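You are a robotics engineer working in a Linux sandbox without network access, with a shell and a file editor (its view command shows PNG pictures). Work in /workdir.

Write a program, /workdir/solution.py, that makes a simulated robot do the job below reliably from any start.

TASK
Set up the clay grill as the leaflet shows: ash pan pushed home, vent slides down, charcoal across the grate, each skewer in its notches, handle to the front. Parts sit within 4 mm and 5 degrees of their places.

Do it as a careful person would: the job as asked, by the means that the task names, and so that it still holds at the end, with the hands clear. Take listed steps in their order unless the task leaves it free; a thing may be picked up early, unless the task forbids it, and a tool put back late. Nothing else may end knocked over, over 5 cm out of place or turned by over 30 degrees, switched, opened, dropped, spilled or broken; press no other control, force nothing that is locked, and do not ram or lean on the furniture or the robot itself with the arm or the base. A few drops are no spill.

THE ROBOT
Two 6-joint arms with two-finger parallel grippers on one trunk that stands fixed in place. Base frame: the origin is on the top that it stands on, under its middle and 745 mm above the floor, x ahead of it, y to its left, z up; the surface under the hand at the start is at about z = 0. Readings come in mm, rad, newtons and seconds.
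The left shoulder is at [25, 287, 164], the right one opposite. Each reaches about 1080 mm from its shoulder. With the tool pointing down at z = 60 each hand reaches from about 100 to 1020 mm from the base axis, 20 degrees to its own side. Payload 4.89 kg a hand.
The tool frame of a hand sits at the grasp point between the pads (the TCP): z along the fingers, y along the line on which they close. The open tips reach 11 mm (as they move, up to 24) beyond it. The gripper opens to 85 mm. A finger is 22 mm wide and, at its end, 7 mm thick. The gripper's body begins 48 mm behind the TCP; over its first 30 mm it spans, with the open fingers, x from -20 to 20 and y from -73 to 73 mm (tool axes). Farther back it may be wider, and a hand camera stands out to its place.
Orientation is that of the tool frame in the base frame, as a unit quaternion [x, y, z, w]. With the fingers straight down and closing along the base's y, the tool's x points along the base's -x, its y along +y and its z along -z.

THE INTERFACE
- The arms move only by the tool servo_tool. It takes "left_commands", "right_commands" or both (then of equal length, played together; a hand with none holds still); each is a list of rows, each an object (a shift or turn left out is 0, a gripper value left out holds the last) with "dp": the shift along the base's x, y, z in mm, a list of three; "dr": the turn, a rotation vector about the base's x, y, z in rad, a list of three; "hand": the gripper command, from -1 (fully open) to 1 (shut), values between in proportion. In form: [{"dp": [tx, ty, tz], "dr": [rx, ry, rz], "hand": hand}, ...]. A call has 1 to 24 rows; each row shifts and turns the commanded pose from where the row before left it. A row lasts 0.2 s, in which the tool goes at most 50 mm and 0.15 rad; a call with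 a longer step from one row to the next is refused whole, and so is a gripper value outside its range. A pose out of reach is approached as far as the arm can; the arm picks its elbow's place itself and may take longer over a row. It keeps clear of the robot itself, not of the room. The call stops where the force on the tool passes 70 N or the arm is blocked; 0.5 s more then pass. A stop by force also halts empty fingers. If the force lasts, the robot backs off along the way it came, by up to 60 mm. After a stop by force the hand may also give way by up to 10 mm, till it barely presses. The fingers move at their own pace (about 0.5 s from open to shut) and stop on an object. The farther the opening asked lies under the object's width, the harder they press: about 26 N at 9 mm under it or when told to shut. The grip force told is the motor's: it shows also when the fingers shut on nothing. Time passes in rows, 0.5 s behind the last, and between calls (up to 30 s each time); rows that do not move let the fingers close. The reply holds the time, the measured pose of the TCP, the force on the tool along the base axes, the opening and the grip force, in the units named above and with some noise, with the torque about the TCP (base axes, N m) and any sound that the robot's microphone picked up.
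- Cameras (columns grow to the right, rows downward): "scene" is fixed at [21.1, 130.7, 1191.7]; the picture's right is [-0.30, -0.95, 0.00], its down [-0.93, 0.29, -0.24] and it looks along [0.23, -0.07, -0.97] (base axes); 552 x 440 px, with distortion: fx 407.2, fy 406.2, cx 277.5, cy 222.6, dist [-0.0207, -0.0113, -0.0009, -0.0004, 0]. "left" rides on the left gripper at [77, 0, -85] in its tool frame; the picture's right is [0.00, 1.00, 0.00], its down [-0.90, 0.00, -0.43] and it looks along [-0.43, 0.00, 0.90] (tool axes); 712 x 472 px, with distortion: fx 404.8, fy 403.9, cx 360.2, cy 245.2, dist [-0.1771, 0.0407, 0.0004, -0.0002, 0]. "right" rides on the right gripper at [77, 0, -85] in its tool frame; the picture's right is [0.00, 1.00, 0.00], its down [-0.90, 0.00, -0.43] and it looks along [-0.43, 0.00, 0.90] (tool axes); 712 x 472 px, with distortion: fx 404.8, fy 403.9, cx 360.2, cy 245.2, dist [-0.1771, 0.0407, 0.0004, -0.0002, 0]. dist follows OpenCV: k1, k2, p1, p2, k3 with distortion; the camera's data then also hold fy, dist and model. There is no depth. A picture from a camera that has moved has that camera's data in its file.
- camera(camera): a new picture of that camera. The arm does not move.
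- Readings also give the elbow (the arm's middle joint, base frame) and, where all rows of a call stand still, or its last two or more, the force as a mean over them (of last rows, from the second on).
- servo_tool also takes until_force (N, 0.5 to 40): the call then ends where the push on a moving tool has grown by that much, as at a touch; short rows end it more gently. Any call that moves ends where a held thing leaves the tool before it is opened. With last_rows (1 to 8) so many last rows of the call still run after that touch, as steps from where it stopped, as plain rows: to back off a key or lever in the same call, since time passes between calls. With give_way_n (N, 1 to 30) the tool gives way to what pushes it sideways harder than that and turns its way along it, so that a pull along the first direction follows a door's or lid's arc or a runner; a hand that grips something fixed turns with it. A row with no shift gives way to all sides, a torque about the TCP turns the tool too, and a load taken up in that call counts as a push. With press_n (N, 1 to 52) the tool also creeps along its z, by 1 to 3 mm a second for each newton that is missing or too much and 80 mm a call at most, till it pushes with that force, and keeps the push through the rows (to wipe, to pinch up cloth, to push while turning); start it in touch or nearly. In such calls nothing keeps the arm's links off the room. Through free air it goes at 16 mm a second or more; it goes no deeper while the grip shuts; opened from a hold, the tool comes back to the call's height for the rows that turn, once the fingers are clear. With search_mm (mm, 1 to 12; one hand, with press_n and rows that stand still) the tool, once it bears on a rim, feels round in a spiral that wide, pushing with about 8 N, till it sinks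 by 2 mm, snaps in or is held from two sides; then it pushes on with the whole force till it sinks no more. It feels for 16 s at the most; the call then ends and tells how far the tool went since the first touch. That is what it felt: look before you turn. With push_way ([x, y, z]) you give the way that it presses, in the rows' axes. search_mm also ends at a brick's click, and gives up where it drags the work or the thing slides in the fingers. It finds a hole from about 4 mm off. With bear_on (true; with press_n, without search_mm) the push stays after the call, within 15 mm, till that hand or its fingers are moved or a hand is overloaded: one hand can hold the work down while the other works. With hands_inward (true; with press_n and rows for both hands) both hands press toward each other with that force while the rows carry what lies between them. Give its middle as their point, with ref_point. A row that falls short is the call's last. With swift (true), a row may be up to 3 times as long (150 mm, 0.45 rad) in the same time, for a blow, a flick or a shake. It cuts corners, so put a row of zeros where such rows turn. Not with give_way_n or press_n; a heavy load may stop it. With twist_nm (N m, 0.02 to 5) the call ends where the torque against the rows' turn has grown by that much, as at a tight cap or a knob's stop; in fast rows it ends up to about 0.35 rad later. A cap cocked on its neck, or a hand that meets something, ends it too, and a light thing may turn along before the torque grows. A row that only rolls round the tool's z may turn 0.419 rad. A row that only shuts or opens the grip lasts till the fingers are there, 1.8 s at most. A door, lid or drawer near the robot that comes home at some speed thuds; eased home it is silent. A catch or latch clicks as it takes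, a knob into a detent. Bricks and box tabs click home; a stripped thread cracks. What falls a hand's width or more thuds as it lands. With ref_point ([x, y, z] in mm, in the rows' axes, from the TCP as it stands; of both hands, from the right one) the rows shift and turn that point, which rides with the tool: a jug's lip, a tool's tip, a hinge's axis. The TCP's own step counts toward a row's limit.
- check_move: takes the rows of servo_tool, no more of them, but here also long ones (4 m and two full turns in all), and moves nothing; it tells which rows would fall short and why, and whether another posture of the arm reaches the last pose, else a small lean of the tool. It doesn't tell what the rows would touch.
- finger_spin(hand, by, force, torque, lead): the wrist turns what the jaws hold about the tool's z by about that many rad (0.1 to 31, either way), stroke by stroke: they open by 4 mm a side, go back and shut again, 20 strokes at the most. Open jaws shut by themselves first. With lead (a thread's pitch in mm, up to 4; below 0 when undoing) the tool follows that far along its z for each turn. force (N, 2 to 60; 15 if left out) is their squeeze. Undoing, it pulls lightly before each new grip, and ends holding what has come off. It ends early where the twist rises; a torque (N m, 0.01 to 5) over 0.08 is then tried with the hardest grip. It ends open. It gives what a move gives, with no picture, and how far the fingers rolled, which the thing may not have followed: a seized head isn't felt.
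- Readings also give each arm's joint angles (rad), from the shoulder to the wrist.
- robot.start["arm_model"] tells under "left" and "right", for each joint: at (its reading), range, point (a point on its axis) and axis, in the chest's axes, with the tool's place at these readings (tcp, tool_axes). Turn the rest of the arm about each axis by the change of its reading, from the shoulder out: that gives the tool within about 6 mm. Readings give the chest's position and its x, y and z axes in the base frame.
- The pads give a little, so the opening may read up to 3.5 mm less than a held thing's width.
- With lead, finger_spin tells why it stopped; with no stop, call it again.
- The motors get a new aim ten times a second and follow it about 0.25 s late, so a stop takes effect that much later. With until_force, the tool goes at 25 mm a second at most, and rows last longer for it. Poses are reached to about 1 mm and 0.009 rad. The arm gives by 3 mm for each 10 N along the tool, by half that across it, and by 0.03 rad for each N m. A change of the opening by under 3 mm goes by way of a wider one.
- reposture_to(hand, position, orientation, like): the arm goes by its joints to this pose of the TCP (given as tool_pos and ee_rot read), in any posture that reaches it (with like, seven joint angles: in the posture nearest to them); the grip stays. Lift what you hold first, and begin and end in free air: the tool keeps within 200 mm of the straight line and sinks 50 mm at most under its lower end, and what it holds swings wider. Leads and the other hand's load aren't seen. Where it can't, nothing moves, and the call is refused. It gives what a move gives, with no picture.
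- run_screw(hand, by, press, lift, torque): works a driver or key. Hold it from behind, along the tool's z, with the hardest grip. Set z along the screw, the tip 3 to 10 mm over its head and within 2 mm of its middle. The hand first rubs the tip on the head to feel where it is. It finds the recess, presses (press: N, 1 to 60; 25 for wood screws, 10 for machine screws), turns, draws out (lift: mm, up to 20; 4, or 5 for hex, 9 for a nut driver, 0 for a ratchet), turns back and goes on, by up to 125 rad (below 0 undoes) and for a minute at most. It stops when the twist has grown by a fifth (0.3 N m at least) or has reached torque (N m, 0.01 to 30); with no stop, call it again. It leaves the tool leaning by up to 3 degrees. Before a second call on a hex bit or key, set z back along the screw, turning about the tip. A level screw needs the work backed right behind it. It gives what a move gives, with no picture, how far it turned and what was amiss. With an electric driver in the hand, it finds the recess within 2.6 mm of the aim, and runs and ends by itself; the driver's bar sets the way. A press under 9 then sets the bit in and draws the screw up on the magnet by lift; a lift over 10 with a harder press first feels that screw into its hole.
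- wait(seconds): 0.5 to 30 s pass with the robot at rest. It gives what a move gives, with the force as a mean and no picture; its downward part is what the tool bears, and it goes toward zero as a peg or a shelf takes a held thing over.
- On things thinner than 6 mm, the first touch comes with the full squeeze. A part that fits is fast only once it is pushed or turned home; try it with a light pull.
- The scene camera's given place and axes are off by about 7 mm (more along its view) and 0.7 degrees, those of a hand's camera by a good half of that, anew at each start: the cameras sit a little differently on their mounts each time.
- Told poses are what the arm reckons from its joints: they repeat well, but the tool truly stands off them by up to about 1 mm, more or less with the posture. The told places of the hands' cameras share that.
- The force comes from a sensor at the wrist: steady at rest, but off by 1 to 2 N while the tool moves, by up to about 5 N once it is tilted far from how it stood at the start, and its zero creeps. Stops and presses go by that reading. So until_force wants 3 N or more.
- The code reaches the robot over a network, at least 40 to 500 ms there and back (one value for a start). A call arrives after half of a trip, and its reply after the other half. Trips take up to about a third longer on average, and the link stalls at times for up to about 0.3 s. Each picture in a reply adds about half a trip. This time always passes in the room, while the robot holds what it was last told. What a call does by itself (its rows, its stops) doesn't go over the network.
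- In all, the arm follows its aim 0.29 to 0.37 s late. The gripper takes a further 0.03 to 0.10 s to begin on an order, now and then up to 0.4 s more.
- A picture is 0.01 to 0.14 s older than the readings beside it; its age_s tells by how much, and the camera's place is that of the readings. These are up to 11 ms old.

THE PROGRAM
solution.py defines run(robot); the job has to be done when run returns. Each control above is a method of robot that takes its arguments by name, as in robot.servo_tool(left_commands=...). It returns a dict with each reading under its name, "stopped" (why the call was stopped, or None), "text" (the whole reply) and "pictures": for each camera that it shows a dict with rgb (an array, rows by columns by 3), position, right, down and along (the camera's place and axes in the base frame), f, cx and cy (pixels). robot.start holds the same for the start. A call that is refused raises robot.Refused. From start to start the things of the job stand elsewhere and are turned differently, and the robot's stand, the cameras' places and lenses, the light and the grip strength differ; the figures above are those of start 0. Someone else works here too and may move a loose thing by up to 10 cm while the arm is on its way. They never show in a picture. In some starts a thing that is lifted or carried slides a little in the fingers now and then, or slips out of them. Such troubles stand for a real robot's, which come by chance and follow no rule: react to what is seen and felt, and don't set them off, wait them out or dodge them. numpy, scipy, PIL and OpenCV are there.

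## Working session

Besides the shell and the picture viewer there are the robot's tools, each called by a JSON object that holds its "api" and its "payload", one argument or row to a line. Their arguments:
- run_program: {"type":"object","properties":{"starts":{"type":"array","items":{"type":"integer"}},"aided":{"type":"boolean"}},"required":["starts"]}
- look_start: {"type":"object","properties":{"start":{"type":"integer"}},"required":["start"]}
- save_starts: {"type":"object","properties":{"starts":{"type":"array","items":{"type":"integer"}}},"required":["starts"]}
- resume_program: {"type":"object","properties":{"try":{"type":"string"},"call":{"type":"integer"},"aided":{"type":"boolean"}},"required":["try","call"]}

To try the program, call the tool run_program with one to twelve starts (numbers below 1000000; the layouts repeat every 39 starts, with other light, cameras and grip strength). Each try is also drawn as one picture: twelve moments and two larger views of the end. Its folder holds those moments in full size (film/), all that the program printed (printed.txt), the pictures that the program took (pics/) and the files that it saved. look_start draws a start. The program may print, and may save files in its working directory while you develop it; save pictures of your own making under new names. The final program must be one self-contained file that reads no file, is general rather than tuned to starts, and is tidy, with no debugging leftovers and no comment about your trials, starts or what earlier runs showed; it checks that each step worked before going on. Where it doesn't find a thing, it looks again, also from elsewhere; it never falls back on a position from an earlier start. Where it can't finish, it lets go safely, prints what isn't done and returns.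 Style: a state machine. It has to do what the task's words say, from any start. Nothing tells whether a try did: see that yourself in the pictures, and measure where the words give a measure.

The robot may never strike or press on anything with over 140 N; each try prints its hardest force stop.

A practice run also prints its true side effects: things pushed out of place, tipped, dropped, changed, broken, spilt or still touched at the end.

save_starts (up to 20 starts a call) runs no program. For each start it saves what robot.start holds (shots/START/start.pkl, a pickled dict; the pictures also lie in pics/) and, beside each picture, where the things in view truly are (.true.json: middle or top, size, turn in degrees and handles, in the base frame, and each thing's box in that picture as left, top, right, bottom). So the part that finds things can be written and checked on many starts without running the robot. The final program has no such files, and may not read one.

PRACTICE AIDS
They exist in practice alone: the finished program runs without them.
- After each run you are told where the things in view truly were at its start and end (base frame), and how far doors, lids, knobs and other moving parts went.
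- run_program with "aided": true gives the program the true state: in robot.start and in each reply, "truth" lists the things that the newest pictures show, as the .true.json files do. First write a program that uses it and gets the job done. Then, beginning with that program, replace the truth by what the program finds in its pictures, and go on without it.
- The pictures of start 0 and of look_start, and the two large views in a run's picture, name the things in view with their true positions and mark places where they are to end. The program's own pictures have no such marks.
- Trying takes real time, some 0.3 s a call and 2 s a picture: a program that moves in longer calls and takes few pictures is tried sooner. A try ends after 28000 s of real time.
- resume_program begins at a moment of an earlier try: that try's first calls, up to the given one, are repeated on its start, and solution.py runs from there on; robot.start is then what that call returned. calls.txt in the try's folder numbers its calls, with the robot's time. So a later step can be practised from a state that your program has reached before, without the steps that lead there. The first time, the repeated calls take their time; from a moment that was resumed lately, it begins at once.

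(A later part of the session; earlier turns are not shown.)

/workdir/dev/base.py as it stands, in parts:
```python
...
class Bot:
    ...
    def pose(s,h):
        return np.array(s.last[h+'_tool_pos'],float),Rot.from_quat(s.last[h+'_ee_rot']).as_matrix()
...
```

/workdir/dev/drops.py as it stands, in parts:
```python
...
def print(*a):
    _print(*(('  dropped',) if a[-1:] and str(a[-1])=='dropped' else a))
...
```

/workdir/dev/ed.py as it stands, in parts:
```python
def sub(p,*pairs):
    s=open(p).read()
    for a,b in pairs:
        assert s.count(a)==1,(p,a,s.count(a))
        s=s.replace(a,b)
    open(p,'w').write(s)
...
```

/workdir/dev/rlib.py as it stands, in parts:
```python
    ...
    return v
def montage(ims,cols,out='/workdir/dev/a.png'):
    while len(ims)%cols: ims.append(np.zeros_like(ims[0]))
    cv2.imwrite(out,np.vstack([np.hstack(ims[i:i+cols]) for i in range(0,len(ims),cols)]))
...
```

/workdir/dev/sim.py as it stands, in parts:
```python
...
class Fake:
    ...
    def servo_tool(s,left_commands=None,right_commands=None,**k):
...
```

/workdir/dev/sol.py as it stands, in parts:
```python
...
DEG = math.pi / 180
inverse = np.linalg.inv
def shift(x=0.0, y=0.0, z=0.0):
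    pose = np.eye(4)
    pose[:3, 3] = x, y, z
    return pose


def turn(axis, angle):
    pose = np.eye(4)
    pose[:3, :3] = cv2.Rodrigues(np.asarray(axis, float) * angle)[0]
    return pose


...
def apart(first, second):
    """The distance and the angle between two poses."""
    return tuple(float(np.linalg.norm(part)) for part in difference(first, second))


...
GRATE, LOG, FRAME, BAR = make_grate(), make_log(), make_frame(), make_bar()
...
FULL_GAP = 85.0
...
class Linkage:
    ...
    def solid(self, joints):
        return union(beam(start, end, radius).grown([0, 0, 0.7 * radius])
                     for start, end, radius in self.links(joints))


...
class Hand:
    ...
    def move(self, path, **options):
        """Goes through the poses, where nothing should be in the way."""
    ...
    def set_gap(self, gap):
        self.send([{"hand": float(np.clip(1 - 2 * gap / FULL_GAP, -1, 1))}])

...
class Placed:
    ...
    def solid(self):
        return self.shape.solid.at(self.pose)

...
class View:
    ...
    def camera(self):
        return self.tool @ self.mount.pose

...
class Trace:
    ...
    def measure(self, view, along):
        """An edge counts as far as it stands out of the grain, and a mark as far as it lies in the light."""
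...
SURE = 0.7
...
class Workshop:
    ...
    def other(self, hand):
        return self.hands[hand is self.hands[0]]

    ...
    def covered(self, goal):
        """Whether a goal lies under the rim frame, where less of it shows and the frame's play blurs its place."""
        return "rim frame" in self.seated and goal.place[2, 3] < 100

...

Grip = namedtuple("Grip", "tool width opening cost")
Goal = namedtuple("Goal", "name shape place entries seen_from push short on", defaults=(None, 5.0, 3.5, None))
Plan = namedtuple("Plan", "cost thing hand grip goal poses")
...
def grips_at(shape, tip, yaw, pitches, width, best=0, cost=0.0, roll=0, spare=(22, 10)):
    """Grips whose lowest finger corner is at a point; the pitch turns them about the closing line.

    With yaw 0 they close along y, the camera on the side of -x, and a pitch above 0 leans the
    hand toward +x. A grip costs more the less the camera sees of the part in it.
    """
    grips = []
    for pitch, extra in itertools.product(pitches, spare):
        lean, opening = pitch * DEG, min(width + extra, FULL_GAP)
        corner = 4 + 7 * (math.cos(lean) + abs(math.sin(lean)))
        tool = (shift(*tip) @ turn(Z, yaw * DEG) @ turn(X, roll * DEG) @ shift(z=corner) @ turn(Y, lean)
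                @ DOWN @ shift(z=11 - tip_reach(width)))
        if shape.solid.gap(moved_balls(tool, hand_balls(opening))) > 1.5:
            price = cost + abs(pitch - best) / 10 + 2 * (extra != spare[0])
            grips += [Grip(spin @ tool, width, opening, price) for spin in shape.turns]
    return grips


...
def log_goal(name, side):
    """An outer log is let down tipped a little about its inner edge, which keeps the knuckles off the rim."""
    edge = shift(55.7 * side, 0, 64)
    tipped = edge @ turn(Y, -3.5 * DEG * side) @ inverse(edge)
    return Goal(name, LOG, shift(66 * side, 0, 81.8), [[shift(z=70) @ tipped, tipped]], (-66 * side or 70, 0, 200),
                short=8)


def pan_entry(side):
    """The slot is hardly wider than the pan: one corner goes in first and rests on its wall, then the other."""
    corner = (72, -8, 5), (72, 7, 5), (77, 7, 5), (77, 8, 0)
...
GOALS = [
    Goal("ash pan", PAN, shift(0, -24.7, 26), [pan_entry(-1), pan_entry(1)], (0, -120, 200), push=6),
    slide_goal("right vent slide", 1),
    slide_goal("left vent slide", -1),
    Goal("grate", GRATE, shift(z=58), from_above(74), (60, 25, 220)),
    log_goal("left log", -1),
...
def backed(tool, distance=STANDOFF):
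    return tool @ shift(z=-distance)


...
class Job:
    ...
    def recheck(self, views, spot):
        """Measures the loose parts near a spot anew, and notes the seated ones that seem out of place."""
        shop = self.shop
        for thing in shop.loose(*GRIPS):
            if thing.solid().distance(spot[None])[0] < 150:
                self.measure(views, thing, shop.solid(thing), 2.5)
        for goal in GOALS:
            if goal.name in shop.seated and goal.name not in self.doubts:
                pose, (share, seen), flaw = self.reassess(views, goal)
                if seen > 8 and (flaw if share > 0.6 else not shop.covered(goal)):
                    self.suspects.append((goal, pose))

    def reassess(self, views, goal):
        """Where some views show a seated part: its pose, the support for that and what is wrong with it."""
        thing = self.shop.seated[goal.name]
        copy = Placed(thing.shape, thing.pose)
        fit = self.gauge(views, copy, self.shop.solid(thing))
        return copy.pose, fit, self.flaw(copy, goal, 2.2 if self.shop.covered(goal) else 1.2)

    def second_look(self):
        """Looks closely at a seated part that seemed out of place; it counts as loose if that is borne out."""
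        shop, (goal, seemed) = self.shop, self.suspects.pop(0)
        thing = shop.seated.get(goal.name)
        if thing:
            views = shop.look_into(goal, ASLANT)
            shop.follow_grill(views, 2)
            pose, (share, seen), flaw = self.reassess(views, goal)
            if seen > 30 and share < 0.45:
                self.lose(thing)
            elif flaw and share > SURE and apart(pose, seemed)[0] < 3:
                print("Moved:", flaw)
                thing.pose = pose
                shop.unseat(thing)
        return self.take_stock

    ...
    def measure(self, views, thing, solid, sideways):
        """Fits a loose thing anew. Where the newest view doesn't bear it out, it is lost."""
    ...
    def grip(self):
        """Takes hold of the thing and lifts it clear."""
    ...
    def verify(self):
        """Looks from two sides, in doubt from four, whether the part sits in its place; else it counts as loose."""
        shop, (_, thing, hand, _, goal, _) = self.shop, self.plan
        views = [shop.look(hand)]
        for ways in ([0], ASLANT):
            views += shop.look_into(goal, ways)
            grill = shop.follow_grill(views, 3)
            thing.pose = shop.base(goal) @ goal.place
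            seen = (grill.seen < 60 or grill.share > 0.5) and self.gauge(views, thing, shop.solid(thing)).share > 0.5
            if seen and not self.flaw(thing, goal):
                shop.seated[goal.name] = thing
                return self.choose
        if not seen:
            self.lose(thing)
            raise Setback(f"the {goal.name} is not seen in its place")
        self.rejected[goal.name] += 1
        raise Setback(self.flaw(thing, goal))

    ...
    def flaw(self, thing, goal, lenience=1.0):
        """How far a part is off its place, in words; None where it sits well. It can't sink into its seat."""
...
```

{"api": "resume_program", "payload": {
  "try": "039_start89",
  "call": 180,
  "aided": true
}}

```text
start 89: the program ran to its end; ended at 467 s after 14 calls; force stops 0; side effects: kg grate is still touched; picture: runs/042_start89/film.png
truly, at the start (base frame, mm): clay grill middle [460.0, 30.0, 58.0], turned -90.0 degrees; ash pan middle [271.0, 80.0, 15.0], turned 161.0 degrees; fire grate middle [195.0, 327.0, 11.0], turned -88.0 degrees; charcoal log middle [222.0, -113.0, 18.0], turned 70.0 degrees; charcoal log middle [265.0, -262.0, 18.0], turned 119.0 degrees; charcoal log middle [195.0, -381.0, 18.0], turned 150.0 degrees; vent slide middle [331.0, -123.0, 22.0], turned -69.0 degrees; vent slide middle [459.0, -172.0, 22.0], turned 152.0 degrees; rim frame middle [391.0, 450.0, 13.0], turned -108.0 degrees; notched bar middle [568.0, 260.0, 8.0], turned 84.0 degrees; notched bar middle [605.0, -108.0, 8.0], turned -114.0 degrees; dumpling skewer middle [425.0, -315.0, 18.0], turned -90.0 degrees; leek skewer middle [425.0, -367.0, 16.0], turned -90.0 degrees; meatball skewer middle [425.0, -263.0, 18.0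], turned -90.0 degrees; leaflet middle [699.0, 280.0, 133.0], turned -90.0 degrees; square dish middle [427.0, -315.0, 6.0], turned -90.0 degrees
truly, at the end (base frame, mm): clay grill middle [460.0, 30.0, 58.0], turned -90.0 degrees; ash pan middle [435.0, 29.0, 41.0], turned -90.0 degrees; fire grate middle [461.0, 29.0, 69.0], turned 90.0 degrees; charcoal log middle [461.0, 94.0, 82.0], turned 90.0 degrees; vent slide middle [460.0, 171.0, 52.0], turned 90.0 degrees; rim frame middle [391.0, 450.0, 13.0], turned -108.0 degrees; notched bar middle [568.0, 260.0, 8.0], turned 84.0 degrees; notched bar middle [605.0, -108.0, 8.0], turned -114.0 degrees; dumpling skewer middle [425.0, -315.0, 18.0], turned -90.0 degrees; leek skewer middle [425.0, -367.0, 16.0], turned -90.0 degrees; meatball skewer middle [425.0, -263.0, 18.0], turned -90.0 degrees; leaflet middle [699.0, 280.0, 133.0], turned -90.0 degrees; square dish middle [427.0, -315.0, 6.0], turned -90.0 degrees
move (0, 3, 0.5) 40.5 [460.1  97.1  99.1] [1.2, -0.8, -1.1] [('fire ', [461.0, 30.0, 69.0], 0), ('charc', [461.0, 98.0, 85.0], 8)]
gap 44 44.4 [460.2  96.9  98.7] [1.4, -0.4, 0.3] [('fire ', [461.0, 30.0, 69.0], 0), ('charc', [461.0, 98.0, 82.0], 0)]
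move (0, -1, 0) 44.4 [460.3  96.2  98.6] [1.4, -0.2, 0.5] [('fire ', [461.0, 30.0, 69.0], 0), ('charc', [461.0, 98.0, 82.0], 0)]
move (0, -1, 0) 44.4 [459.6  94.7  98.5] [1.6, -0.3, 0.3] [('fire ', [461.0, 30.0, 69.0], 0), ('charc', [461.0, 97.0, 82.0], 0)]
move (0, -1, 0) 44.4 [460.2  94.   98.4] [1.4, 0.1, -0.2] [('fire ', [461.0, 30.0, 69.0], 0), ('charc', [461.0, 96.0, 82.0], 0)]
move (0, -1, 0) 44.4 [460.3  92.9  98.5] [1.7, -0.5, -0.3] [('fire ', [461.0, 30.0, 69.0], 0), ('charc', [461.0, 96.0, 82.0], 0)]
move (0, -1, 0) 44.0 [460.2  92.1  98.6] [2.1, 1.3, -0.3] [('fire ', [461.0, 29.0, 69.0], 0), ('charc', [461.0, 94.0, 82.0], 0)]
```

```bash
cd /workdir; cat > solution.py <<'E'
import numpy as np
def show(robot,r,tag):
    c=robot.camera(camera='right')
    print(tag,r['time'],r['right_finger_gap'],r['right_grasp_force'],np.round(r['right_tool_pos'],1),r['right_wrist_force'],[(t['name'][:5],t['centre'],t['tilt']) for t in c['truth'] if t['name'] in('charcoal log','fire grate') and t['centre'][2]>40])
def gap(robot,*gs):
    r=robot.servo_tool(right_commands=[{'hand':1-2*g/85} for g in gs]);return r
def mv(robot,*d):
    show(robot,robot.servo_tool(right_commands=[{'dp':list(d)}]),f'move {d}')
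def run(robot):
    for g in (33,39,43):
        show(robot,gap(robot,g),f'gap {g}')
    for i in range(3):
        mv(robot,0,-0.18,3)
E
```

```text
(no output)
```

{"api": "resume_program", "payload": {
  "try": "039_start89",
  "call": 180,
  "aided": true
}}

```text
start 89: the program ran to its end; ended at 467 s after 12 calls; force stops 0; side effects: none; picture: runs/043_start89/film.png
truly, at the start (base frame, mm): clay grill middle [460.0, 30.0, 58.0], turned -90.0 degrees; ash pan middle [271.0, 80.0, 15.0], turned 161.0 degrees; fire grate middle [195.0, 327.0, 11.0], turned -88.0 degrees; charcoal log middle [222.0, -113.0, 18.0], turned 70.0 degrees; charcoal log middle [265.0, -262.0, 18.0], turned 119.0 degrees; charcoal log middle [195.0, -381.0, 18.0], turned 150.0 degrees; vent slide middle [331.0, -123.0, 22.0], turned -69.0 degrees; vent slide middle [459.0, -172.0, 22.0], turned 152.0 degrees; rim frame middle [391.0, 450.0, 13.0], turned -108.0 degrees; notched bar middle [568.0, 260.0, 8.0], turned 84.0 degrees; notched bar middle [605.0, -108.0, 8.0], turned -114.0 degrees; dumpling skewer middle [425.0, -315.0, 18.0], turned -90.0 degrees; leek skewer middle [425.0, -367.0, 16.0], turned -90.0 degrees; meatball skewer middle [425.0, -263.0, 18.0], turned -90.0 degrees; leaflet middle [699.0, 280.0, 133.0], turned -90.0 degrees; square dish middle [427.0, -315.0, 6.0], turned -90.0 degrees
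truly, at the end (base frame, mm): clay grill middle [460.0, 30.0, 58.0], turned -90.0 degrees; ash pan middle [435.0, 29.0, 41.0], turned -90.0 degrees; fire grate middle [461.0, 28.0, 69.0], turned 90.0 degrees; charcoal log middle [461.0, 95.0, 82.0], turned 90.0 degrees; vent slide middle [460.0, 171.0, 52.0], turned 90.0 degrees; rim frame middle [391.0, 450.0, 13.0], turned -108.0 degrees; notched bar middle [568.0, 260.0, 8.0], turned 84.0 degrees; notched bar middle [605.0, -108.0, 8.0], turned -114.0 degrees; dumpling skewer middle [425.0, -315.0, 18.0], turned -90.0 degrees; leek skewer middle [425.0, -367.0, 16.0], turned -90.0 degrees; meatball skewer middle [425.0, -263.0, 18.0], turned -90.0 degrees; leaflet middle [699.0, 280.0, 133.0], turned -90.0 degrees; square dish middle [427.0, -315.0, 6.0], turned -90.0 degrees
gap 33 455.3 40.8 21.9 [459.9  94.   98.2] [1.6, -0.3, 0.2] [('fire ', [461.0, 30.0, 69.0], 0), ('charc', [461.0, 95.0, 85.0], 8)]
gap 39 457.9 40.8 4.6 [460.   94.   98.3] [1.4, -0.5, -0.1] [('fire ', [461.0, 28.0, 69.0], 0), ('charc', [461.0, 95.0, 82.0], 0)]
gap 43 460.7 43.5 0.0 [459.9  94.   98.3] [1.3, -0.8, 0.3] [('fire ', [461.0, 28.0, 69.0], 0), ('charc', [461.0, 95.0, 82.0], 0)]
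move (0, -0.18, 3) 462.6 43.5 0.1 [460.3  94.  101.5] [0.9, -0.2, -0.6] [('fire ', [461.0, 28.0, 69.0], 0), ('charc', [461.0, 95.0, 82.0], 0)]
move (0, -0.18, 3) 464.6 43.5 0.0 [460.4  94.  104.4] [1.3, -1.0, -1.0] [('fire ', [461.0, 28.0, 69.0], 0), ('charc', [461.0, 95.0, 82.0], 0)]
move (0, -0.18, 3) 466.5 43.5 0.0 [460.2  94.  107.3] [0.6, -1.0, -0.5] [('fire ', [461.0, 28.0, 69.0], 0), ('charc', [461.0, 95.0, 82.0], 0)]
```

```bash
cd /workdir; sed -i 's/for g in (33,39,43)/for g in (36,44.6)/; s/range(3)/range(2)/' solution.py
```

```text
(no output)
```

{"api": "resume_program", "payload": {
  "try": "039_start89",
  "call": 180,
  "aided": true
}}

```text
start 89: the program ran to its end; ended at 462 s after 8 calls; force stops 0; side effects: none; picture: runs/044_start89/film.png
truly, at the start (base frame, mm): clay grill middle [460.0, 30.0, 58.0], turned -90.0 degrees; ash pan middle [271.0, 80.0, 15.0], turned 161.0 degrees; fire grate middle [195.0, 327.0, 11.0], turned -88.0 degrees; charcoal log middle [222.0, -113.0, 18.0], turned 70.0 degrees; charcoal log middle [265.0, -262.0, 18.0], turned 119.0 degrees; charcoal log middle [195.0, -381.0, 18.0], turned 150.0 degrees; vent slide middle [331.0, -123.0, 22.0], turned -69.0 degrees; vent slide middle [459.0, -172.0, 22.0], turned 152.0 degrees; rim frame middle [391.0, 450.0, 13.0], turned -108.0 degrees; notched bar middle [568.0, 260.0, 8.0], turned 84.0 degrees; notched bar middle [605.0, -108.0, 8.0], turned -114.0 degrees; dumpling skewer middle [425.0, -315.0, 18.0], turned -90.0 degrees; leek skewer middle [425.0, -367.0, 16.0], turned -90.0 degrees; meatball skewer middle [425.0, -263.0, 18.0], turned -90.0 degrees; leaflet middle [699.0, 280.0, 133.0], turned -90.0 degrees; square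 dish middle [427.0, -315.0, 6.0], turned -90.0 degrees
truly, at the end (base frame, mm): clay grill middle [460.0, 30.0, 58.0], turned -90.0 degrees; ash pan middle [435.0, 29.0, 41.0], turned -90.0 degrees; fire grate middle [461.0, 28.0, 69.0], turned 90.0 degrees; charcoal log middle [461.0, 96.0, 82.0], turned 90.0 degrees; vent slide middle [460.0, 171.0, 52.0], turned 90.0 degrees; rim frame middle [391.0, 450.0, 13.0], turned -108.0 degrees; notched bar middle [568.0, 260.0, 8.0], turned 84.0 degrees; notched bar middle [605.0, -108.0, 8.0], turned -114.0 degrees; dumpling skewer middle [425.0, -315.0, 18.0], turned -90.0 degrees; leek skewer middle [425.0, -367.0, 16.0], turned -90.0 degrees; meatball skewer middle [425.0, -263.0, 18.0], turned -90.0 degrees; leaflet middle [699.0, 280.0, 133.0], turned -90.0 degrees; square dish middle [427.0, -315.0, 6.0], turned -90.0 degrees
gap 36 455.3 40.8 15.3 [459.9  94.   98.2] [1.7, -0.2, 0.3] [('fire ', [461.0, 30.0, 69.0], 0), ('charc', [461.0, 95.0, 85.0], 8)]
gap 44.6 457.7 44.9 0.1 [459.9  94.   98.2] [1.4, -0.3, 0.0] [('fire ', [461.0, 28.0, 69.0], 0), ('charc', [461.0, 96.0, 82.0], 0)]
move (0, -0.18, 3) 459.7 44.9 0.1 [460.3  94.  101.2] [1.0, 0.1, -0.7] [('fire ', [461.0, 28.0, 69.0], 0), ('charc', [461.0, 96.0, 82.0], 0)]
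move (0, -0.18, 3) 461.6 44.9 0.1 [459.9  93.9 104.4] [0.4, 0.1, -0.3] [('fire ', [461.0, 28.0, 69.0], 0), ('charc', [461.0, 96.0, 82.0], 0)]
```

```bash
cd /workdir; cat > solution.py <<'E'
import numpy as np
def show(robot,r,tag):
    c=robot.camera(camera='right')
    print(tag,r['time'],r['right_finger_gap'],r['right_grasp_force'],np.round(r['right_tool_pos'],1),r['right_wrist_force'],[(t['name'][:5],t['centre'],t['tilt']) for t in c['truth'] if t['name'] in('charcoal log','fire grate','clay grill') and t['centre'][2]>40])
def gap(robot,*gs):
    r=robot.servo_tool(right_commands=[{'hand':1-2*g/85} for g in gs]);return r
def mv(robot,*d):
    show(robot,robot.servo_tool(right_commands=[{'dp':list(d)}]),f'move {d}')
def run(robot):
    mv(robot,0,1.5,0)
    show(robot,gap(robot,45),'gap')
    show(robot,gap(robot,0),'shut')
    mv(robot,0,-0.8,0)
    show(robot,gap(robot,45),'gap')
    show(robot,gap(robot,0),'shut')
    mv(robot,0,-0.8,0)
    show(robot,gap(robot,45),'gap')
    show(robot,gap(robot,0),'shut')
    mv(robot,0,2,0)
    for i in range(5): mv(robot,0,1,0)
E
```

```text
(no output)
```

{"api": "resume_program", "payload": {
  "try": "039_start89",
  "call": 180,
  "aided": true
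}}

```text
start 89: the program ran to its end; ended at 486 s after 30 calls; force stops 0; side effects: kg log0 is still touched; picture: runs/045_start89/film.png
truly, at the start (base frame, mm): clay grill middle [460.0, 30.0, 58.0], turned -90.0 degrees; ash pan middle [271.0, 80.0, 15.0], turned 161.0 degrees; fire grate middle [195.0, 327.0, 11.0], turned -88.0 degrees; charcoal log middle [222.0, -113.0, 18.0], turned 70.0 degrees; charcoal log middle [265.0, -262.0, 18.0], turned 119.0 degrees; charcoal log middle [195.0, -381.0, 18.0], turned 150.0 degrees; vent slide middle [331.0, -123.0, 22.0], turned -69.0 degrees; vent slide middle [459.0, -172.0, 22.0], turned 152.0 degrees; rim frame middle [391.0, 450.0, 13.0], turned -108.0 degrees; notched bar middle [568.0, 260.0, 8.0], turned 84.0 degrees; notched bar middle [605.0, -108.0, 8.0], turned -114.0 degrees; dumpling skewer middle [425.0, -315.0, 18.0], turned -90.0 degrees; leek skewer middle [425.0, -367.0, 16.0], turned -90.0 degrees; meatball skewer middle [425.0, -263.0, 18.0], turned -90.0 degrees; leaflet middle [699.0, 280.0, 133.0], turned -90.0 degrees; square dish middle [427.0, -315.0, 6.0], turned -90.0 degrees
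truly, at the end (base frame, mm): clay grill middle [460.0, 30.0, 58.0], turned -90.0 degrees; ash pan middle [435.0, 29.0, 41.0], turned -90.0 degrees; fire grate middle [461.0, 28.0, 69.0], turned 90.0 degrees; charcoal log middle [461.0, 102.0, 82.0], turned 90.0 degrees; vent slide middle [460.0, 171.0, 52.0], turned 90.0 degrees; rim frame middle [391.0, 450.0, 13.0], turned -108.0 degrees; notched bar middle [568.0, 260.0, 8.0], turned 84.0 degrees; notched bar middle [605.0, -108.0, 8.0], turned -114.0 degrees; dumpling skewer middle [425.0, -315.0, 18.0], turned -90.0 degrees; leek skewer middle [425.0, -367.0, 16.0], turned -90.0 degrees; meatball skewer middle [425.0, -263.0, 18.0], turned -90.0 degrees; leaflet middle [699.0, 280.0, 133.0], turned -90.0 degrees; square dish middle [427.0, -315.0, 6.0], turned -90.0 degrees
.5, -1.2, 0.1] [('clay ', [460.0, 30.0, 58.0], 0), ('fire ', [461.0, 30.0, 69.0], 0), ('charc', [461.0, 95.0, 85.0], 8)]
gap 456.8 45.2 0.1 [459.9  94.7  98.5] [1.5, -0.5, 0.7] [('clay ', [460.0, 30.0, 58.0], 0), ('fire ', [461.0, 29.0, 69.0], 0), ('charc', [461.0, 97.0, 82.0], 0)]
shut 459.6 40.8 35.9 [459.6  95.5  98.3] [1.2, 0.0, 0.6] [('clay ', [460.0, 30.0, 58.0], 0), ('fire ', [461.0, 29.0, 69.0], 0), ('charc', [461.0, 96.0, 82.0], 0)]
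move (0, -0.8, 0) 461.5 40.8 35.9 [460.   94.5  98.3] [0.2, 0.1, 0.5] [('clay ', [460.0, 30.0, 58.0], 0), ('fire ', [461.0, 29.0, 69.0], 0), ('charc', [461.0, 95.0, 82.0], 0)]
gap 463.6 45.6 0.0 [460.   94.5  98.3] [0.8, 0.2, 0.3] [('clay ', [460.0, 30.0, 58.0], 0), ('fire ', [461.0, 28.0, 69.0], 0), ('charc', [461.0, 94.0, 82.0], 0)]
shut 466.3 40.8 36.0 [460.   94.5  98.4] [1.0, -0.8, 0.7] [('clay ', [460.0, 30.0, 58.0], 0), ('fire ', [461.0, 28.0, 69.0], 0), ('charc', [461.0, 95.0, 82.0], 0)]
move (0, -0.8, 0) 468.2 40.8 35.6 [460.3  93.7  98.6] [0.5, 0.3, 0.4] [('clay ', [460.0, 30.0, 58.0], 0), ('fire ', [461.0, 28.0, 69.0], 0), ('charc', [461.0, 94.0, 82.0], 0)]
gap 470.8 45.6 0.0 [460.2  93.8  98.2] [0.9, -0.1, -0.2] [('clay ', [460.0, 30.0, 58.0], 0), ('fire ', [461.0, 28.0, 69.0], 0), ('charc', [462.0, 94.0, 82.0], 0)]
shut 473.7 40.8 35.8 [460.2  93.7  98.4] [1.5, -0.4, -0.4] [('clay ', [460.0, 30.0, 58.0], 0), ('fire ', [461.0, 28.0, 69.0], 0), ('charc', [462.0, 94.0, 82.0], 0)]
move (0, 2, 0) 475.7 40.8 35.6 [460.3  95.9  98.1] [0.7, -1.6, 0.0] [('clay ', [460.0, 30.0, 58.0], 0), ('fire ', [461.0, 28.0, 69.0], 0), ('charc', [462.0, 97.0, 82.0], 0)]
move (0, 1, 0) 477.6 40.8 36.0 [460.   96.6  98.3] [1.2, -1.4, -0.3] [('clay ', [460.0, 30.0, 58.0], 0), ('fire ', [461.0, 28.0, 69.0], 0), ('charc', [462.0, 97.0, 82.0], 0)]
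move (0, 1, 0) 479.6 40.8 35.6 [459.8  97.7  98.5] [1.0, -0.6, 0.4] [('clay ', [460.0, 30.0, 58.0], 0), ('fire ', [461.0, 28.0, 69.0], 0), ('charc', [461.0, 98.0, 82.0], 0)]
move (0, 1, 0) 481.5 40.8 35.6 [460.2  99.   98.3] [0.4, -0.4, 0.6] [('clay ', [460.0, 30.0, 58.0], 0), ('fire ', [461.0, 28.0, 69.0], 0), ('charc', [462.0, 100.0, 82.0], 0)]
move (0, 1, 0) 483.4 40.8 35.7 [459.9  99.9  98.3] [0.5, -1.4, -0.7] [('clay ', [460.0, 30.0, 58.0], 0), ('fire ', [461.0, 28.0, 69.0], 0), ('charc', [462.0, 101.0, 82.0], 0)]
move (0, 1, 0) 485.3 40.8 35.4 [459.4 101.1  98.3] [1.4, -1.0, 0.3] [('clay ', [460.0, 30.0, 58.0], 0), ('fire ', [461.0, 28.0, 69.0], 0), ('charc', [461.0, 102.0, 82.0], 0)]
```

```bash
cd /workdir; cat dev/src/60_workshop.py; grep -n release_gap dev/src/*.py dev/*.py | cut -c1-150; grep -h 'PLAN log' runs/03[4-9]_*/log.txt | grep -E '(left|right) log' | sed -E 's/.*log (left|right) lean ([0-9]+) x.*open ([0-9.]+).*/\2 \3/' | sort | uniq -c
```

```text
# ------------------------------------------------------------------------------- the workshop

TABLE, MAST = box(1500, 1500, (-60, -3)), box(46, 46, (0, 175)) + box(18, 18, (0, 1200))
PARKS = [np.array([swing, -0.4, 1.6, 1.2, math.pi / 2, 0]) for swing in (-0.6, -1.1, -0.1, 0.3)]


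class Workshop:
    """The table with what is known to stand on it, and the two hands, of which one works at a time."""

    def __init__(self, robot):
        self.robot = robot
        self.hands = [Hand(robot, name) for name in ("left", "right")]
        self.things, self.seated = [], {}
        self.grill, self.leaflet = None, None
        self.extent = np.zeros((0, 2))
        self.unknown = box((330, 1500), 1500, (0, 280)) + box((200, 330), 1500, (0, 70))

    def other(self, hand):
        return self.hands[hand is self.hands[0]]

    def all(self, *shapes):
        return [thing for thing in self.things if thing.shape in shapes]

    def loose(self, *shapes):
        """The things of some shapes, or of all, that are neither the grill nor seated in it."""
        return [thing for thing in (self.all(*shapes) if shapes else self.things)
                if thing is not self.grill and thing not in self.seated.values()]

    def unseat(self, thing):
        self.seated = {name: other for name, other in self.seated.items() if other is not thing}

    def remove(self, thing):
        self.unseat(thing)
        self.things.remove(thing)

    def solid(self, *without):
        """The things that stand in the room, as far as they can hide others."""
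        return union(thing.solid() for thing in self.things if thing.shape is not DISH and thing not in without)

    def bed(self, *without):
        """All on which a part may come to lie."""
        return self.solid(self.leaflet, *without) + union(dish.solid() for dish in self.all(DISH))

    def room(self, *without):
        """All that a hand must not meet."""
        return TABLE + MAST + self.unknown + self.solid(*without) + union(dish.solid() for dish in self.all(DISH))

    def fence(self):
        """Bars the table to the left and right of the known things, and the room's corner behind it."""
        points = np.vstack([self.extent] + [thing.balls()[:, :2] for thing in self.things])
        self.extent = np.array([points.min(0), points.max(0)])
        right, left = self.extent[:, 1] + (-130, 100)
        back = self.leaflet.balls()[:, 0].max() - 30
        self.unknown = (box((330, 1500), (left, 1500), (0, 280)) + box((200, 330), (left, 1500), (0, 70))
                        + box((330, 1500), (-1500, right), (0, 100)) + box((200, 330), (-1500, right), (0, 70))
                        + box((back, 1500), (-1500, self.grill.pose[1, 3] - 420), (0, 1500)))

    def base(self, goal):
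        """The frame in which a goal is given: the table's, the grill's, or that of the part which bears it."""
        if not goal.name:
            return np.eye(4)
        pose, yaw = self.seated.get(goal.on, self.grill).pose, yaw_of(self.grill.pose)
        return standing(*pose[:2, 3], yaw + wrapped(2 * (yaw_of(pose) - yaw)) / 2)

    def covered(self, goal):
        """Whether a goal lies under the rim frame, where less of it shows and the frame's play blurs its place."""
        return "rim frame" in self.seated and goal.place[2, 3] < 100

    def in_slot(self, thing):
        return thing.shape in (PAN, SLIDE) and self.grill.solid().gap(thing.balls()) < -2

    def follow_grill(self, views, spread, cover=Solid(), far=0):
        """Fits the grill anew by its rim or the frame on it, and with it all that is seated in it.

        It is sought as far as given from its old place. Its height is fitted too, for the arms differ a little,
        but is not kept. Returns the support of the fit.
        """
        crown = self.seated.get("rim frame", self.grill)
        copy = Placed(crown.shape, crown.pose)
        ticks = range(-far, far + 1, 35)
        starts = [shift(x, y) @ crown.pose for x in ticks for y in ticks if far]
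        near, wide = spread_of(spread, spread / 2, 0.7), spread_of(10, 7, 0.7)
        fit = refit(views, copy, self.solid(crown) + cover, near, wide, starts)
        if fit.share > SURE:
            change = shift(z=crown.pose[2, 3] - copy.pose[2, 3]) @ copy.pose @ inverse(crown.pose)
            for thing in (self.grill, *self.seated.values()):
                thing.pose = change @ thing.pose
        return fit

    def ground(self, pose):
        """The height of what lies under a place: the dish's floor or the table."""
        point = np.array([[*pose[:2, 3], 2.0]])
        return 5.0 * any(dish.solid().distance(point)[0] < 0 for dish in self.all(DISH))

    def space(self, hand, other_joints=None):
        other = self.other(hand)
        other_balls = other.balls(other.joints if other_joints is None else other_joints)
        load = hand.load.balls() if hand.load else None
        return Space(hand.arm, self.room(), other_balls, [min(hand.gap, FULL_GAP)], load)

    def travel(self, hand, pose):
        """Takes a hand to a pose past the other arm as it stands. Returns whether there was a way."""
        space = self.space(hand)
        legs = space.route(hand.aim, pose) if space.clearance(pose) >= 1 else None
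        for leg in legs or ():
            hand.move(leg)
        return legs is not None

    def parks(self, hand, poses=()):
        """The joint angles at which a hand can wait while the other is at some poses, the best first."""
        for joints in PARKS:
            if Space(self.other(hand).arm, Solid(), hand.balls(joints), [FULL_GAP]).least(poses, 2) >= 2:
                yield joints

    def park(self, hand, joints):
        return hand.is_at(joints) or self.travel(hand, hand.arm.tool(joints))

    def retire(self, hand):
        return any(self.park(hand, joints) for joints in PARKS[:2])

    def reach(self, hand, pose, then=()):
        """Takes a hand to a pose, with the other arm clear of it and of the poses to follow.

        Returns whether there was a way.
        """
        other = self.other(hand)
        for joints in sorted(self.parks(other, [pose, *then]), key=other.is_at, reverse=True):
            if self.space(hand, joints).clearance(pose) < 1:
                continue
            parked = self.park(other, joints) or self.retire(hand) and self.park(other, joints)
            if parked and self.travel(hand, pose):
                return True
        return False

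    def look(self, hand):
        picture = self.robot.camera(camera=hand.name)["pictures"][hand.name]
        arms = union(each.arm.solid(each.joints) for each in self.hands) + MAST
        return View(picture, hand.pose[:3, 3], hand.mount, hand.gap, arms)

    def look_from(self, hand, poses):
        """A view from the first of some tool poses that a hand can reach, as a list of one or none."""
        for pose in poses:
            if self.space(hand, PARKS[1]).clearance(pose) > MARGIN and self.reach(hand, pose):
                return [self.look(hand)]
        return []

    def look_down(self, hand, x, y, height):
        """A view of the table from above a spot or, near the arm's column, from a little farther out."""
        spot = np.array([x, y, 0.0])
        out = unit(spot - hand.arm.base * (1, 1, 0))
        return self.look_from(hand, [station(spot + height * Z + far * out, spot, heading)
                                     for heading in (0, 0.8, -0.8) for far in (0, 50, 100, 150)])

    def look_at(self, hand, target, offset):
        """A view of a target from an offset, with the hand turned as little as may be."""
        now = math.atan2(-hand.aim[1, 0], -hand.aim[0, 0])
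        headings = sorted(np.arange(8) * math.pi / 4, key=lambda way: abs(wrapped(way - now)))
        return self.look_from(hand, [station(target + scale * np.asarray(offset), target, heading)
                                     for scale in (1, 1.3) for heading in headings])

    def look_near(self, target, offsets):
        """Such views by whichever hand can take them, the one that is nearer first."""
        views = []
        for offset in offsets:
            first, second = sorted(self.hands, key=lambda hand: math.dist(hand.pose[:3, 3], target))
            views += self.look_at(first, target, offset) or self.look_at(second, target, offset)
        return views

    def look_into(self, goal, ways):
        """Views of a goal's place, from the side that shows it best and turned from there by some angles."""
        offsets = [(self.grill.pose @ turn(Z, way))[:3, :3] @ goal.seen_from for way in ways]
        return self.look_near((self.base(goal) @ goal.place)[:3, 3], offsets)
dev/src/62_plan.py:135:def release_gap(grip):
dev/src/62_plan.py:175:    room = Space(arm, solid, None, (grip.width, release_gap(grip))).least(poses, -3.0)
dev/src/70_job.py:404:        hand.set_gap(release_gap(grip))
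dev/src/70_job.py:485:            if hand.gap < release_gap(grip):
dev/src/70_job.py:486:                hand.set_gap(release_gap(grip))
dev/sol.py:1542:def release_gap(grip):
dev/sol.py:1582:    room = Space(arm, solid, None, (grip.width, release_gap(grip))).least(poses, -3.0)
dev/sol.py:2143:        hand.set_gap(release_gap(grip))
dev/sol.py:2224:            if hand.gap < release_gap(grip):
dev/sol.py:2225:                hand.set_gap(release_gap(grip))
dev/t2.py:15:        T=tip@g.tool;print([round(TABLE.gap(moved_balls(T,hand_balls(x))),1) for x in(g.width,release_gap(g))],T[:3,2],moved(tip,BAR.skin
      1 0 42.5
     12 0 47
      4 0 51
     37 0 63
     13 10 63
      9 20 63
      3 30 63
```

```bash
cd /workdir; grep -n -B8 -A22 'Moved:' runs/039_start83/log.txt | cut -c1-210
```

```text
186-    fit v[92, 93, 94] notched bar s=0.91 last=[0.82, 268.23] d=[0.3 0.2 0.5] r=[ 0.1 -0.2  0. ] vs truth [-1.4  0.3  1.2] yaw 0.1 tilt 0.3/0
187-    fit v[92, 93, 94] notched bar s=0.93 last=[0.97, 178.95] d=[-0.  -0.2  1.3] r=[ 0.   0.3 -0.1] vs truth [-1.5  0.9  1.3] yaw -0.4 tilt 0.5/0
188-    fit v[92, 93, 94] dumpling skewer s=0.98 last=[0.97, 96.45] d=[ 0.4 -0.5  0.2] r=[0.  0.2 0.2] vs truth [-0.8 -0.   1.6] yaw -0.0 tilt 0.2/23
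189-    fit v[92, 93, 94] leek skewer s=0.99 last=[0.97, 106.75] d=[-0.5 -0.3  1.4] r=[-0.   0.1  0.1] vs truth [-0.7  0.4  1.7] yaw -0.2 tilt 0.1/4
190-    fit v[92, 93, 94] meatball skewer s=0.99 last=[0.96, 89.38] d=[0.3 0.3 0.6] r=[0.  0.1 0.1] vs truth [-1.   0.5  1.9] yaw 0.1 tilt 0.1/5
191-[419 t=908] review up to v94 [] []
192-    fit v[95, 96] rim frame s=0.82 last=[0.96, 84.13] d=[ 0.3  0.7 -0.9] r=[ 0.   0.  -0.1] vs truth [-0.3  1.2 -1.5] yaw -0.2 tilt 0.4/0
193-    fit v[95, 96] log s=0.72 last=[0.67, 27.61] d=[  6.8 -11.7  12.3] r=[-1.5 -3.2  1.3] vs truth [  7.2 -13.3  11.4] yaw 1.6 tilt 3.2/0
194:Moved: the left log lies 18 mm and 3 degrees off its place
195-[424 t=923] second_look up to v96 [] []
196-    fit v[97, 98] rim frame s=0.92 last=[0.89, 142.62] d=[ 0.  -0.   0.9] r=[-0.   0.   0.1] vs truth [-0.3  1.2  0.3] yaw -0.2 tilt 0.4/0
197-    fit v[97, 98] log s=0.70 last=[0.62, 7.12] d=[-1.5 -0.1 -0.3] r=[-0.1  0.2  1.7] vs truth [-0.5  2.  -0.6] yaw 1.8 tilt 0.2/0
198-[428 t=932] second_look up to v98 [] []
199-    fit v[99, 100] rim frame s=0.94 last=[0.98, 143.22] d=[-0.1 -0.3  1.1] r=[-0. -0. -0.] vs truth [-0.4  0.9  0.5] yaw -0.2 tilt 0.4/0
200-    fit v[99, 100] log s=0.66 last=[0.65, 26.05] d=[  7.2 -10.6  10.1] r=[-0.7 -2.5 -0.4] vs truth [  8.  -10.2  10.7] yaw -0.5 tilt 2.5/0
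201-[432 t=940] second_look up to v100 [] []
202-There is no way to bring the left log to its place.
203-Not done: left log
204-calls 434 pics 100 time 948.9 cpu 72.553251651
```

```bash
cd /workdir; cp -r dev/src dev/src_040; grep -n 'SURE =' dev/src/*.py; cat > /tmp/e.py <<'E'
import sys;sys.path.insert(0,'/workdir/dev')
from ed import *
P='/workdir/dev/src/62_plan.py';J='/workdir/dev/src/70_job.py'
sub(P,
('Grip = namedtuple("Grip", "tool width opening cost")','Grip = namedtuple("Grip", "tool width opening release cost")'),
('''Goal = namedtuple("Goal", "name shape place entries seen_from push short on", defaults=(None, 5.0, 3.5, None))''',
 '''Goal = namedtuple("Goal", "name shape place entries seen_from push short on nudge",
                  defaults=(None, 5.0, 3.5, None, 0.0))'''),
('''    hand toward +x. A grip costs more the less the camera sees of the part in it.
    """
    grips = []
''','''    hand toward +x. A grip costs more the less the camera sees of the part in it.
    """
    grips, release = [], width + (3.6 if shape is LOG else 5)
'''),
('Grip(spin @ tool, width, opening, price)','Grip(spin @ tool, width, opening, release, price)'),
('''    """An outer log is let down tipped a little about its inner edge, which keeps the knuckles off the rim."""
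    edge = shift(55.7 * side, 0, 64)
    tipped = edge @ turn(Y, -3.5 * DEG * side) @ inverse(edge)
    return Goal(name, LOG, shift(66 * side, 0, 81.8), [[shift(z=70) @ tipped, tipped]], (-66 * side or 70, 0, 200),
                short=8)
''','''    """An outer log is let down tipped a little about its inner edge, which keeps the knuckles off the rim.

    It is let go wide of its place and then nudged there, or the opening finger would shove the grate by its rib.
    """
    edge = shift(55.7 * side, 0, 64)
    tipped = shift(3 * side) @ edge @ turn(Y, -3.5 * DEG * side) @ inverse(edge)
    return Goal(name, LOG, shift(66 * side, 0, 81.8), [[shift(z=70) @ tipped, tipped]], (-66 * side or 70, 0, 200),
                short=8, nudge=-4.5 * side)
'''),
('''def release_gap(grip):
    return min(grip.width + 5, FULL_GAP)


''',''),
('(grip.width, release_gap(grip))','(grip.width, grip.release)'))
sub(J,
('''        hand.set_gap(release_gap(grip))
        hand.move([backed(hand.aim, 25)], step=8)''','''        hand.set_gap(grip.release)
        if goal.nudge:
            hand.move([shift(*goal.nudge * shop.grill.pose[:3, 0]) @ hand.aim], step=1.5)
        hand.move([backed(hand.aim, 25)], step=8)'''),
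('''            if hand.gap < release_gap(grip):
                hand.set_gap(release_gap(grip))''','''            if hand.gap < grip.release:
                hand.set_gap(grip.release)'''),
('''                self.measure(views, thing, shop.solid(thing), 2.5)
        for goal in GOALS:
            if goal.name in shop.seated and goal.name not in self.doubts:
                pose, (share, seen), flaw = self.reassess(views, goal)
                if seen > 8 and (flaw if share > 0.6 else not shop.covered(goal)):
                    self.suspects.append((goal, pose))
''','''                self.measure(views, thing, shop.solid(thing), 2.5)
        self.audit(views, GOALS)

    def audit(self, views, goals):
        """Notes those of some goals whose seated parts seem out of place."""
        for goal in goals:
            if goal.name in self.shop.seated and goal.name not in self.doubts:
                pose, (share, seen), flaw = self.reassess(views, goal)
                if seen > 8 and (flaw if share > 0.6 else not self.shop.covered(goal)):
                    self.suspects.append((goal, pose))
'''),
('''        """Measures the loose parts near a spot anew, and notes the seated ones that seem out of place."""''','''        """Measures the loose parts near a spot anew, and the seated ones."""'''),
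('''elif flaw and share > SURE and apart(pose, seemed)[0] < 3:''','''elif flaw and share > SURE + 0.1 * shop.covered(goal) and apart(pose, seemed)[0] < 3:'''),
('''            if seen and not self.flaw(thing, goal):
                shop.seated[goal.name] = thing
                return self.choose
''','''            if seen and not self.flaw(thing, goal):
                self.audit(views, [other for other in GOALS if other.shape is goal.shape is LOG])
                shop.seated[goal.name] = thing
                return self.take_stock
'''))
E
python3 /tmp/e.py; grep -n 'Grip(' dev/src/*.py dev/*.py | grep -v sol.py; grep -n -B6 -A14 'rim frame lies' runs/039_start78/log.txt | cut -c1-210
```

```text
dev/src/50_vision.py:271:SURE = 0.7
dev/src/62_plan.py:27:            grips += [Grip(spin @ tool, width, opening, release, price) for spin in shape.turns]
96-      stop: stopped in row 8 (right hand): touch [ 0.3 -0.3 -1.6] at [-0.3 -0.8  9.6] [ 0.5 -0.  -0.2] []
97-    seated off [-0.3 -0.8  9.6] [ 0.5 -0.  -0.2] squeeze 39.5 tries 1
98-    fit v[58, 59] grill s=0.98 last=[0.96, 90.46] d=[-2.6  0.4 -0.8] r=[ 0.  0. -0.] vs truth [-0.  -0.4  4.7] yaw -0.5 tilt 0.0/0
99-    fit v[58, 59] rim frame s=0.97 last=[0.96, 268.72] d=[3.3 0.3 6.3] r=[ 0.5  5.2 -0.4] vs truth [-0.6  0.7  0.8] yaw 0.2 tilt 5.2/5
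100-    fit v[58, 59, 60, 61] grill s=1.00 last=[0.98, 87.66] d=[-0.   0.2 -0.8] r=[ 0.  0. -0.] vs truth [-0.  -0.2  4.6] yaw -0.5 tilt 0.0/0
101-    fit v[58, 59, 60, 61] rim frame s=0.99 last=[0.98, 273.69] d=[ 3.1 -0.6  6.5] r=[ 0.8  5.3 -0.3] vs truth [-0.8  0.   1. ] yaw 0.2 tilt 5.3/5
102:Setback: the rim frame lies 7 mm and 5 degrees off its place
103-    fit v[62] grill s=0.98 last=[0.98, 89.53] d=[ 0.1 -0.  -0.3] r=[0. 0. 0.] vs truth [ 0.  -0.3  5.2] yaw -0.5 tilt 0.0/0
104-[270 t=552] sight_grill up to v62 [] []
105-[270 t=552] PLAN rim frame at [447.1 -32.8 109.5] -> rim frame right lean 0 x [-1.  0. -0.] open 44 cost 5.7 cpu 0.6
106-    fit v[63] rim frame s=0.99 last=[0.99, 422.47] d=[-0.  -0.7  0.2] r=[-0.   0.5  0. ] vs truth [-0.7 -0.7  1.2] yaw 0.2 tilt 5.8/5
107-    fit v[63, 64] rim frame s=0.99 last=[0.98, 145.74] d=[0.1 0.2 0.1] r=[-0.2  0.   0. ] vs truth [-0.6 -0.4  1.2] yaw 0.2 tilt 5.8/5
108-    gap 21.6 39.8
109-    fit v[65] rim frame held s=0.85 last=[0.85, 80.79] d=[-0.7 -0.3 -0.4] r=[ 0.3 -0.4  0.2] vs truth [-0.1 -0.7  1.8] yaw 0.1 tilt 0.5/1
110-    fit v[65] grill s=0.92 last=[0.92, 77.35] d=[-1.  -0.2  0.9] r=[0. 0. 0.] vs truth [-1.  -0.5  6.4] yaw -0.5 tilt 0.0/0
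111-      stop: stopped in row 9 (right hand): touch [ 0.8 -0.3 -1.8] at [-0.7 -0.8  8.5] [0.2 0.1 0. ] []
112-    seated off [-0.7 -0.8  8.5] [0.2 0.1 0. ] squeeze 39.6 tries 0
113-    fit v[66, 67] grill s=0.93 last=[0.78, 67.33] d=[ 1.8 -0.2 -1.2] r=[0.  0.  0.1] vs truth [ 0.8 -0.7  4.3] yaw -0.4 tilt 0.0/0
114-    fit v[66, 67] rim frame s=0.95 last=[0.92, 256.91] d=[-1.  -0.5  0.4] r=[0.1 0.1 0.1] vs truth [-0.2 -0.2 -0.1] yaw -0.3 tilt 0.1/0
115-    VERIFY rim frame [-0.6  1.   0.5] [ 0.1 -0.   0.1]
116-[293 t=584] PLAN notched bar at [ 614.4 -309.5    0. ] -> back bar right lean 0 x [-1.  0. -0.] open 30 cost 4.1 cpu 2.8
```

```bash
cd /workdir; sed -n 84,97p runs/039_start78/log.txt | cut -c1-210; grep -h -A8 'PLAN rim frame' runs/03[4-9]_*/log.txt | grep -E 'seated off|not seated' | cut -c1-100 | sort | awk '{print}' | head -60; grep -n -B3 'not where' runs/039_start81/log.txt | cut -c1-170
```

```text
    fit v[52, 53] rim frame s=0.94 last=[0.94, 113.82] d=[0.2 0.2 0.2] r=[0. 0. 0.] vs truth [-0.3  0.4  0.8] yaw 0.2 tilt 0.0/0
    gap 22.1 39.8
    fit v[54] rim frame held s=0.97 last=[0.97, 76.24] d=[-2.   0.5 -0.1] r=[-0.7  0.4  0. ] vs truth [0.5 0.9 0.7] yaw 0.4 tilt 0.9/0
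    fit v[54] grill s=0.97 last=[0.97, 81.72] d=[ 1.3 -0.7  1.5] r=[0. 0. 0.] vs truth [ 1.6 -1.3  6.9] yaw -0.4 tilt 0.0/0
    fit v[54, 55] rim frame held s=0.84 last=[0.84, 77.65] d=[ 1.9  0.  -0.4] r=[-0.2 -0.4  0. ] vs truth [-0.5  0.1  1.4] yaw 0.4 tilt 0.3/1
    fit v[55] grill s=0.96 last=[0.96, 77.67] d=[1.  0.4 2.3] r=[ 0.  0. -0.] vs truth [ 2.6 -0.9  7.7] yaw -0.4 tilt 0.0/0
    fit v[54, 55, 56] rim frame held s=0.84 last=[0.84, 78.47] d=[-0.  0. -0.] r=[ 0. -0. -0.] vs truth [-0.1  0.   1.6] yaw 0.5 tilt 0.4/1
    fit v[56] grill s=0.96 last=[0.96, 75.74] d=[0.1 0.  2.5] r=[0. 0. 0.] vs truth [ 2.7 -0.9  7.9] yaw -0.4 tilt 0.0/0
      stop: stopped in row 7 (right hand): touch [ 0.1 -0.6 -3.5] at [-0.2  0.6 10.8] [ 0.1 -0.3  0. ] []
    not seated, try 1
    fit v[57] rim frame held s=0.84 last=[0.84, 78.66] d=[ 0.1  0.3 -0.9] r=[-0.4  0.  -0.1] vs truth [-0.5 -0.   1.7] yaw 0.3 tilt 0.6/1
    fit v[57] grill s=0.96 last=[0.96, 78.08] d=[-0.2  0.1  2.4] r=[ 0.  0. -0.] vs truth [ 2.5 -0.8  7.9] yaw -0.4 tilt 0.0/0
      stop: stopped in row 8 (right hand): touch [ 0.3 -0.3 -1.6] at [-0.3 -0.8  9.6] [ 0.5 -0.  -0.2] []
    seated off [-0.3 -0.8  9.6] [ 0.5 -0.  -0.2] squeeze 39.5 tries 1
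    seated off [ 0.2 -0.2 10.1] [-0.   0.1 -0. ] squeeze 41.7 tries 0
    seated off [ 0.3 -0.   9.4] [ 0.  -0.2 -0.1] squeeze 31.0 tries 0
    seated off [ 0.4 -0.3  9.9] [-0.7 -0.1  0.3] squeeze 36.5 tries 0
    seated off [ 0.4 -0.4  9.4] [-0.2 -0.2 -0.1] squeeze 36.0 tries 0
    seated off [ 0.5 -0.6  7.9] [-0.1  0.2 -0.2] squeeze 35.9 tries 0
    seated off [ 0.7 -0.4  8. ] [-0.  -0.3  0.1] squeeze 21.3 tries 0
    seated off [-0.1 -0.7  9.2] [0.  0.1 0.1] squeeze 25.4 tries 0
    seated off [-0.3  0.9  8.4] [ 0.4 -0.2 -0.1] squeeze 26.6 tries 0
    seated off [-0.4 -0.7  8.8] [-0.3 -0.1  0.1] squeeze 31.9 tries 0
    seated off [-0.7 -0.8  8.5] [0.2 0.1 0. ] squeeze 39.6 tries 0
    seated off [0.2 0.3 9.8] [ 0.5 -0.4  0.2] squeeze 23.8 tries 0
    seated off [0.2 0.7 8.6] [0.4 0.2 0.1] squeeze 39.8 tries 0
    seated off [0.3 0.3 8.3] [0.1 0.1 0.1] squeeze 39.5 tries 0
    seated off [0.4 0.2 9.6] [-0.5 -0.3 -0. ] squeeze 34.7 tries 0
57-[160 t=317] PLAN log at [ 263.5 -442.3   17.8] -> right log right lean 20 x [-0.  -0.9 -0.3] open 63 cost 8.0 cpu 0.4
58-    fit v[40] log s=0.84 last=[0.84, 75.97] d=[ 1.2 -1.6  0.2] r=[0. 0. 0.] vs truth [ 0.7 -1.9 -0. ] yaw -0.1 tilt 0.0/0
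59-    fit v[40, 41] log s=0.65 last=[0.55, 80.18] d=[-0.2  0.5 -0.1] r=[ 0.  0. -0.] vs truth [ 0.5 -1.5 -0.1] yaw -0.1 tilt 0.0/0
60:Setback: the log is not where it was seen
--
83-[200 t=387] PLAN log at [ 263.4 -442.1   18.1] -> middle log right lean 20 x [-0.  -0.9 -0.3] open 51 cost 8.1 cpu 0.3
84-    fit v[52] log s=0.78 last=[0.78, 77.34] d=[ 1.2 -1.9 -0.1] r=[-0.  -0.  -0.1] vs truth [ 0.6 -2.   0.1] yaw -0.1 tilt 0.2/0
85-    fit v[52, 53] log s=0.65 last=[0.55, 81.02] d=[-0.1  0.3 -0.2] r=[-0.  0.  0.] vs truth [ 0.6 -1.7 -0.2] yaw -0.1 tilt 0.2/0
86:Setback: the log is not where it was seen
--
102-[223 t=429] PLAN log at [ 263.5 -442.    17.7] -> middle log right lean 20 x [-0.  -0.9 -0.3] open 63 cost 9.2 cpu 0.3
103-    fit v[61] log s=0.77 last=[0.77, 77.29] d=[ 1.2 -1.7  0.1] r=[-0.   0.  -0.1] vs truth [ 0.7 -1.7 -0.2] yaw -0.1 tilt 0.3/0
104-    fit v[61, 62] log s=0.61 last=[0.48, 81.08] d=[-0.2  0.   0.1] r=[-0. -0. -0.] vs truth [ 0.5 -1.7 -0. ] yaw -0.1 tilt 0.3/0
105:Setback: the log is not where it was seen
```

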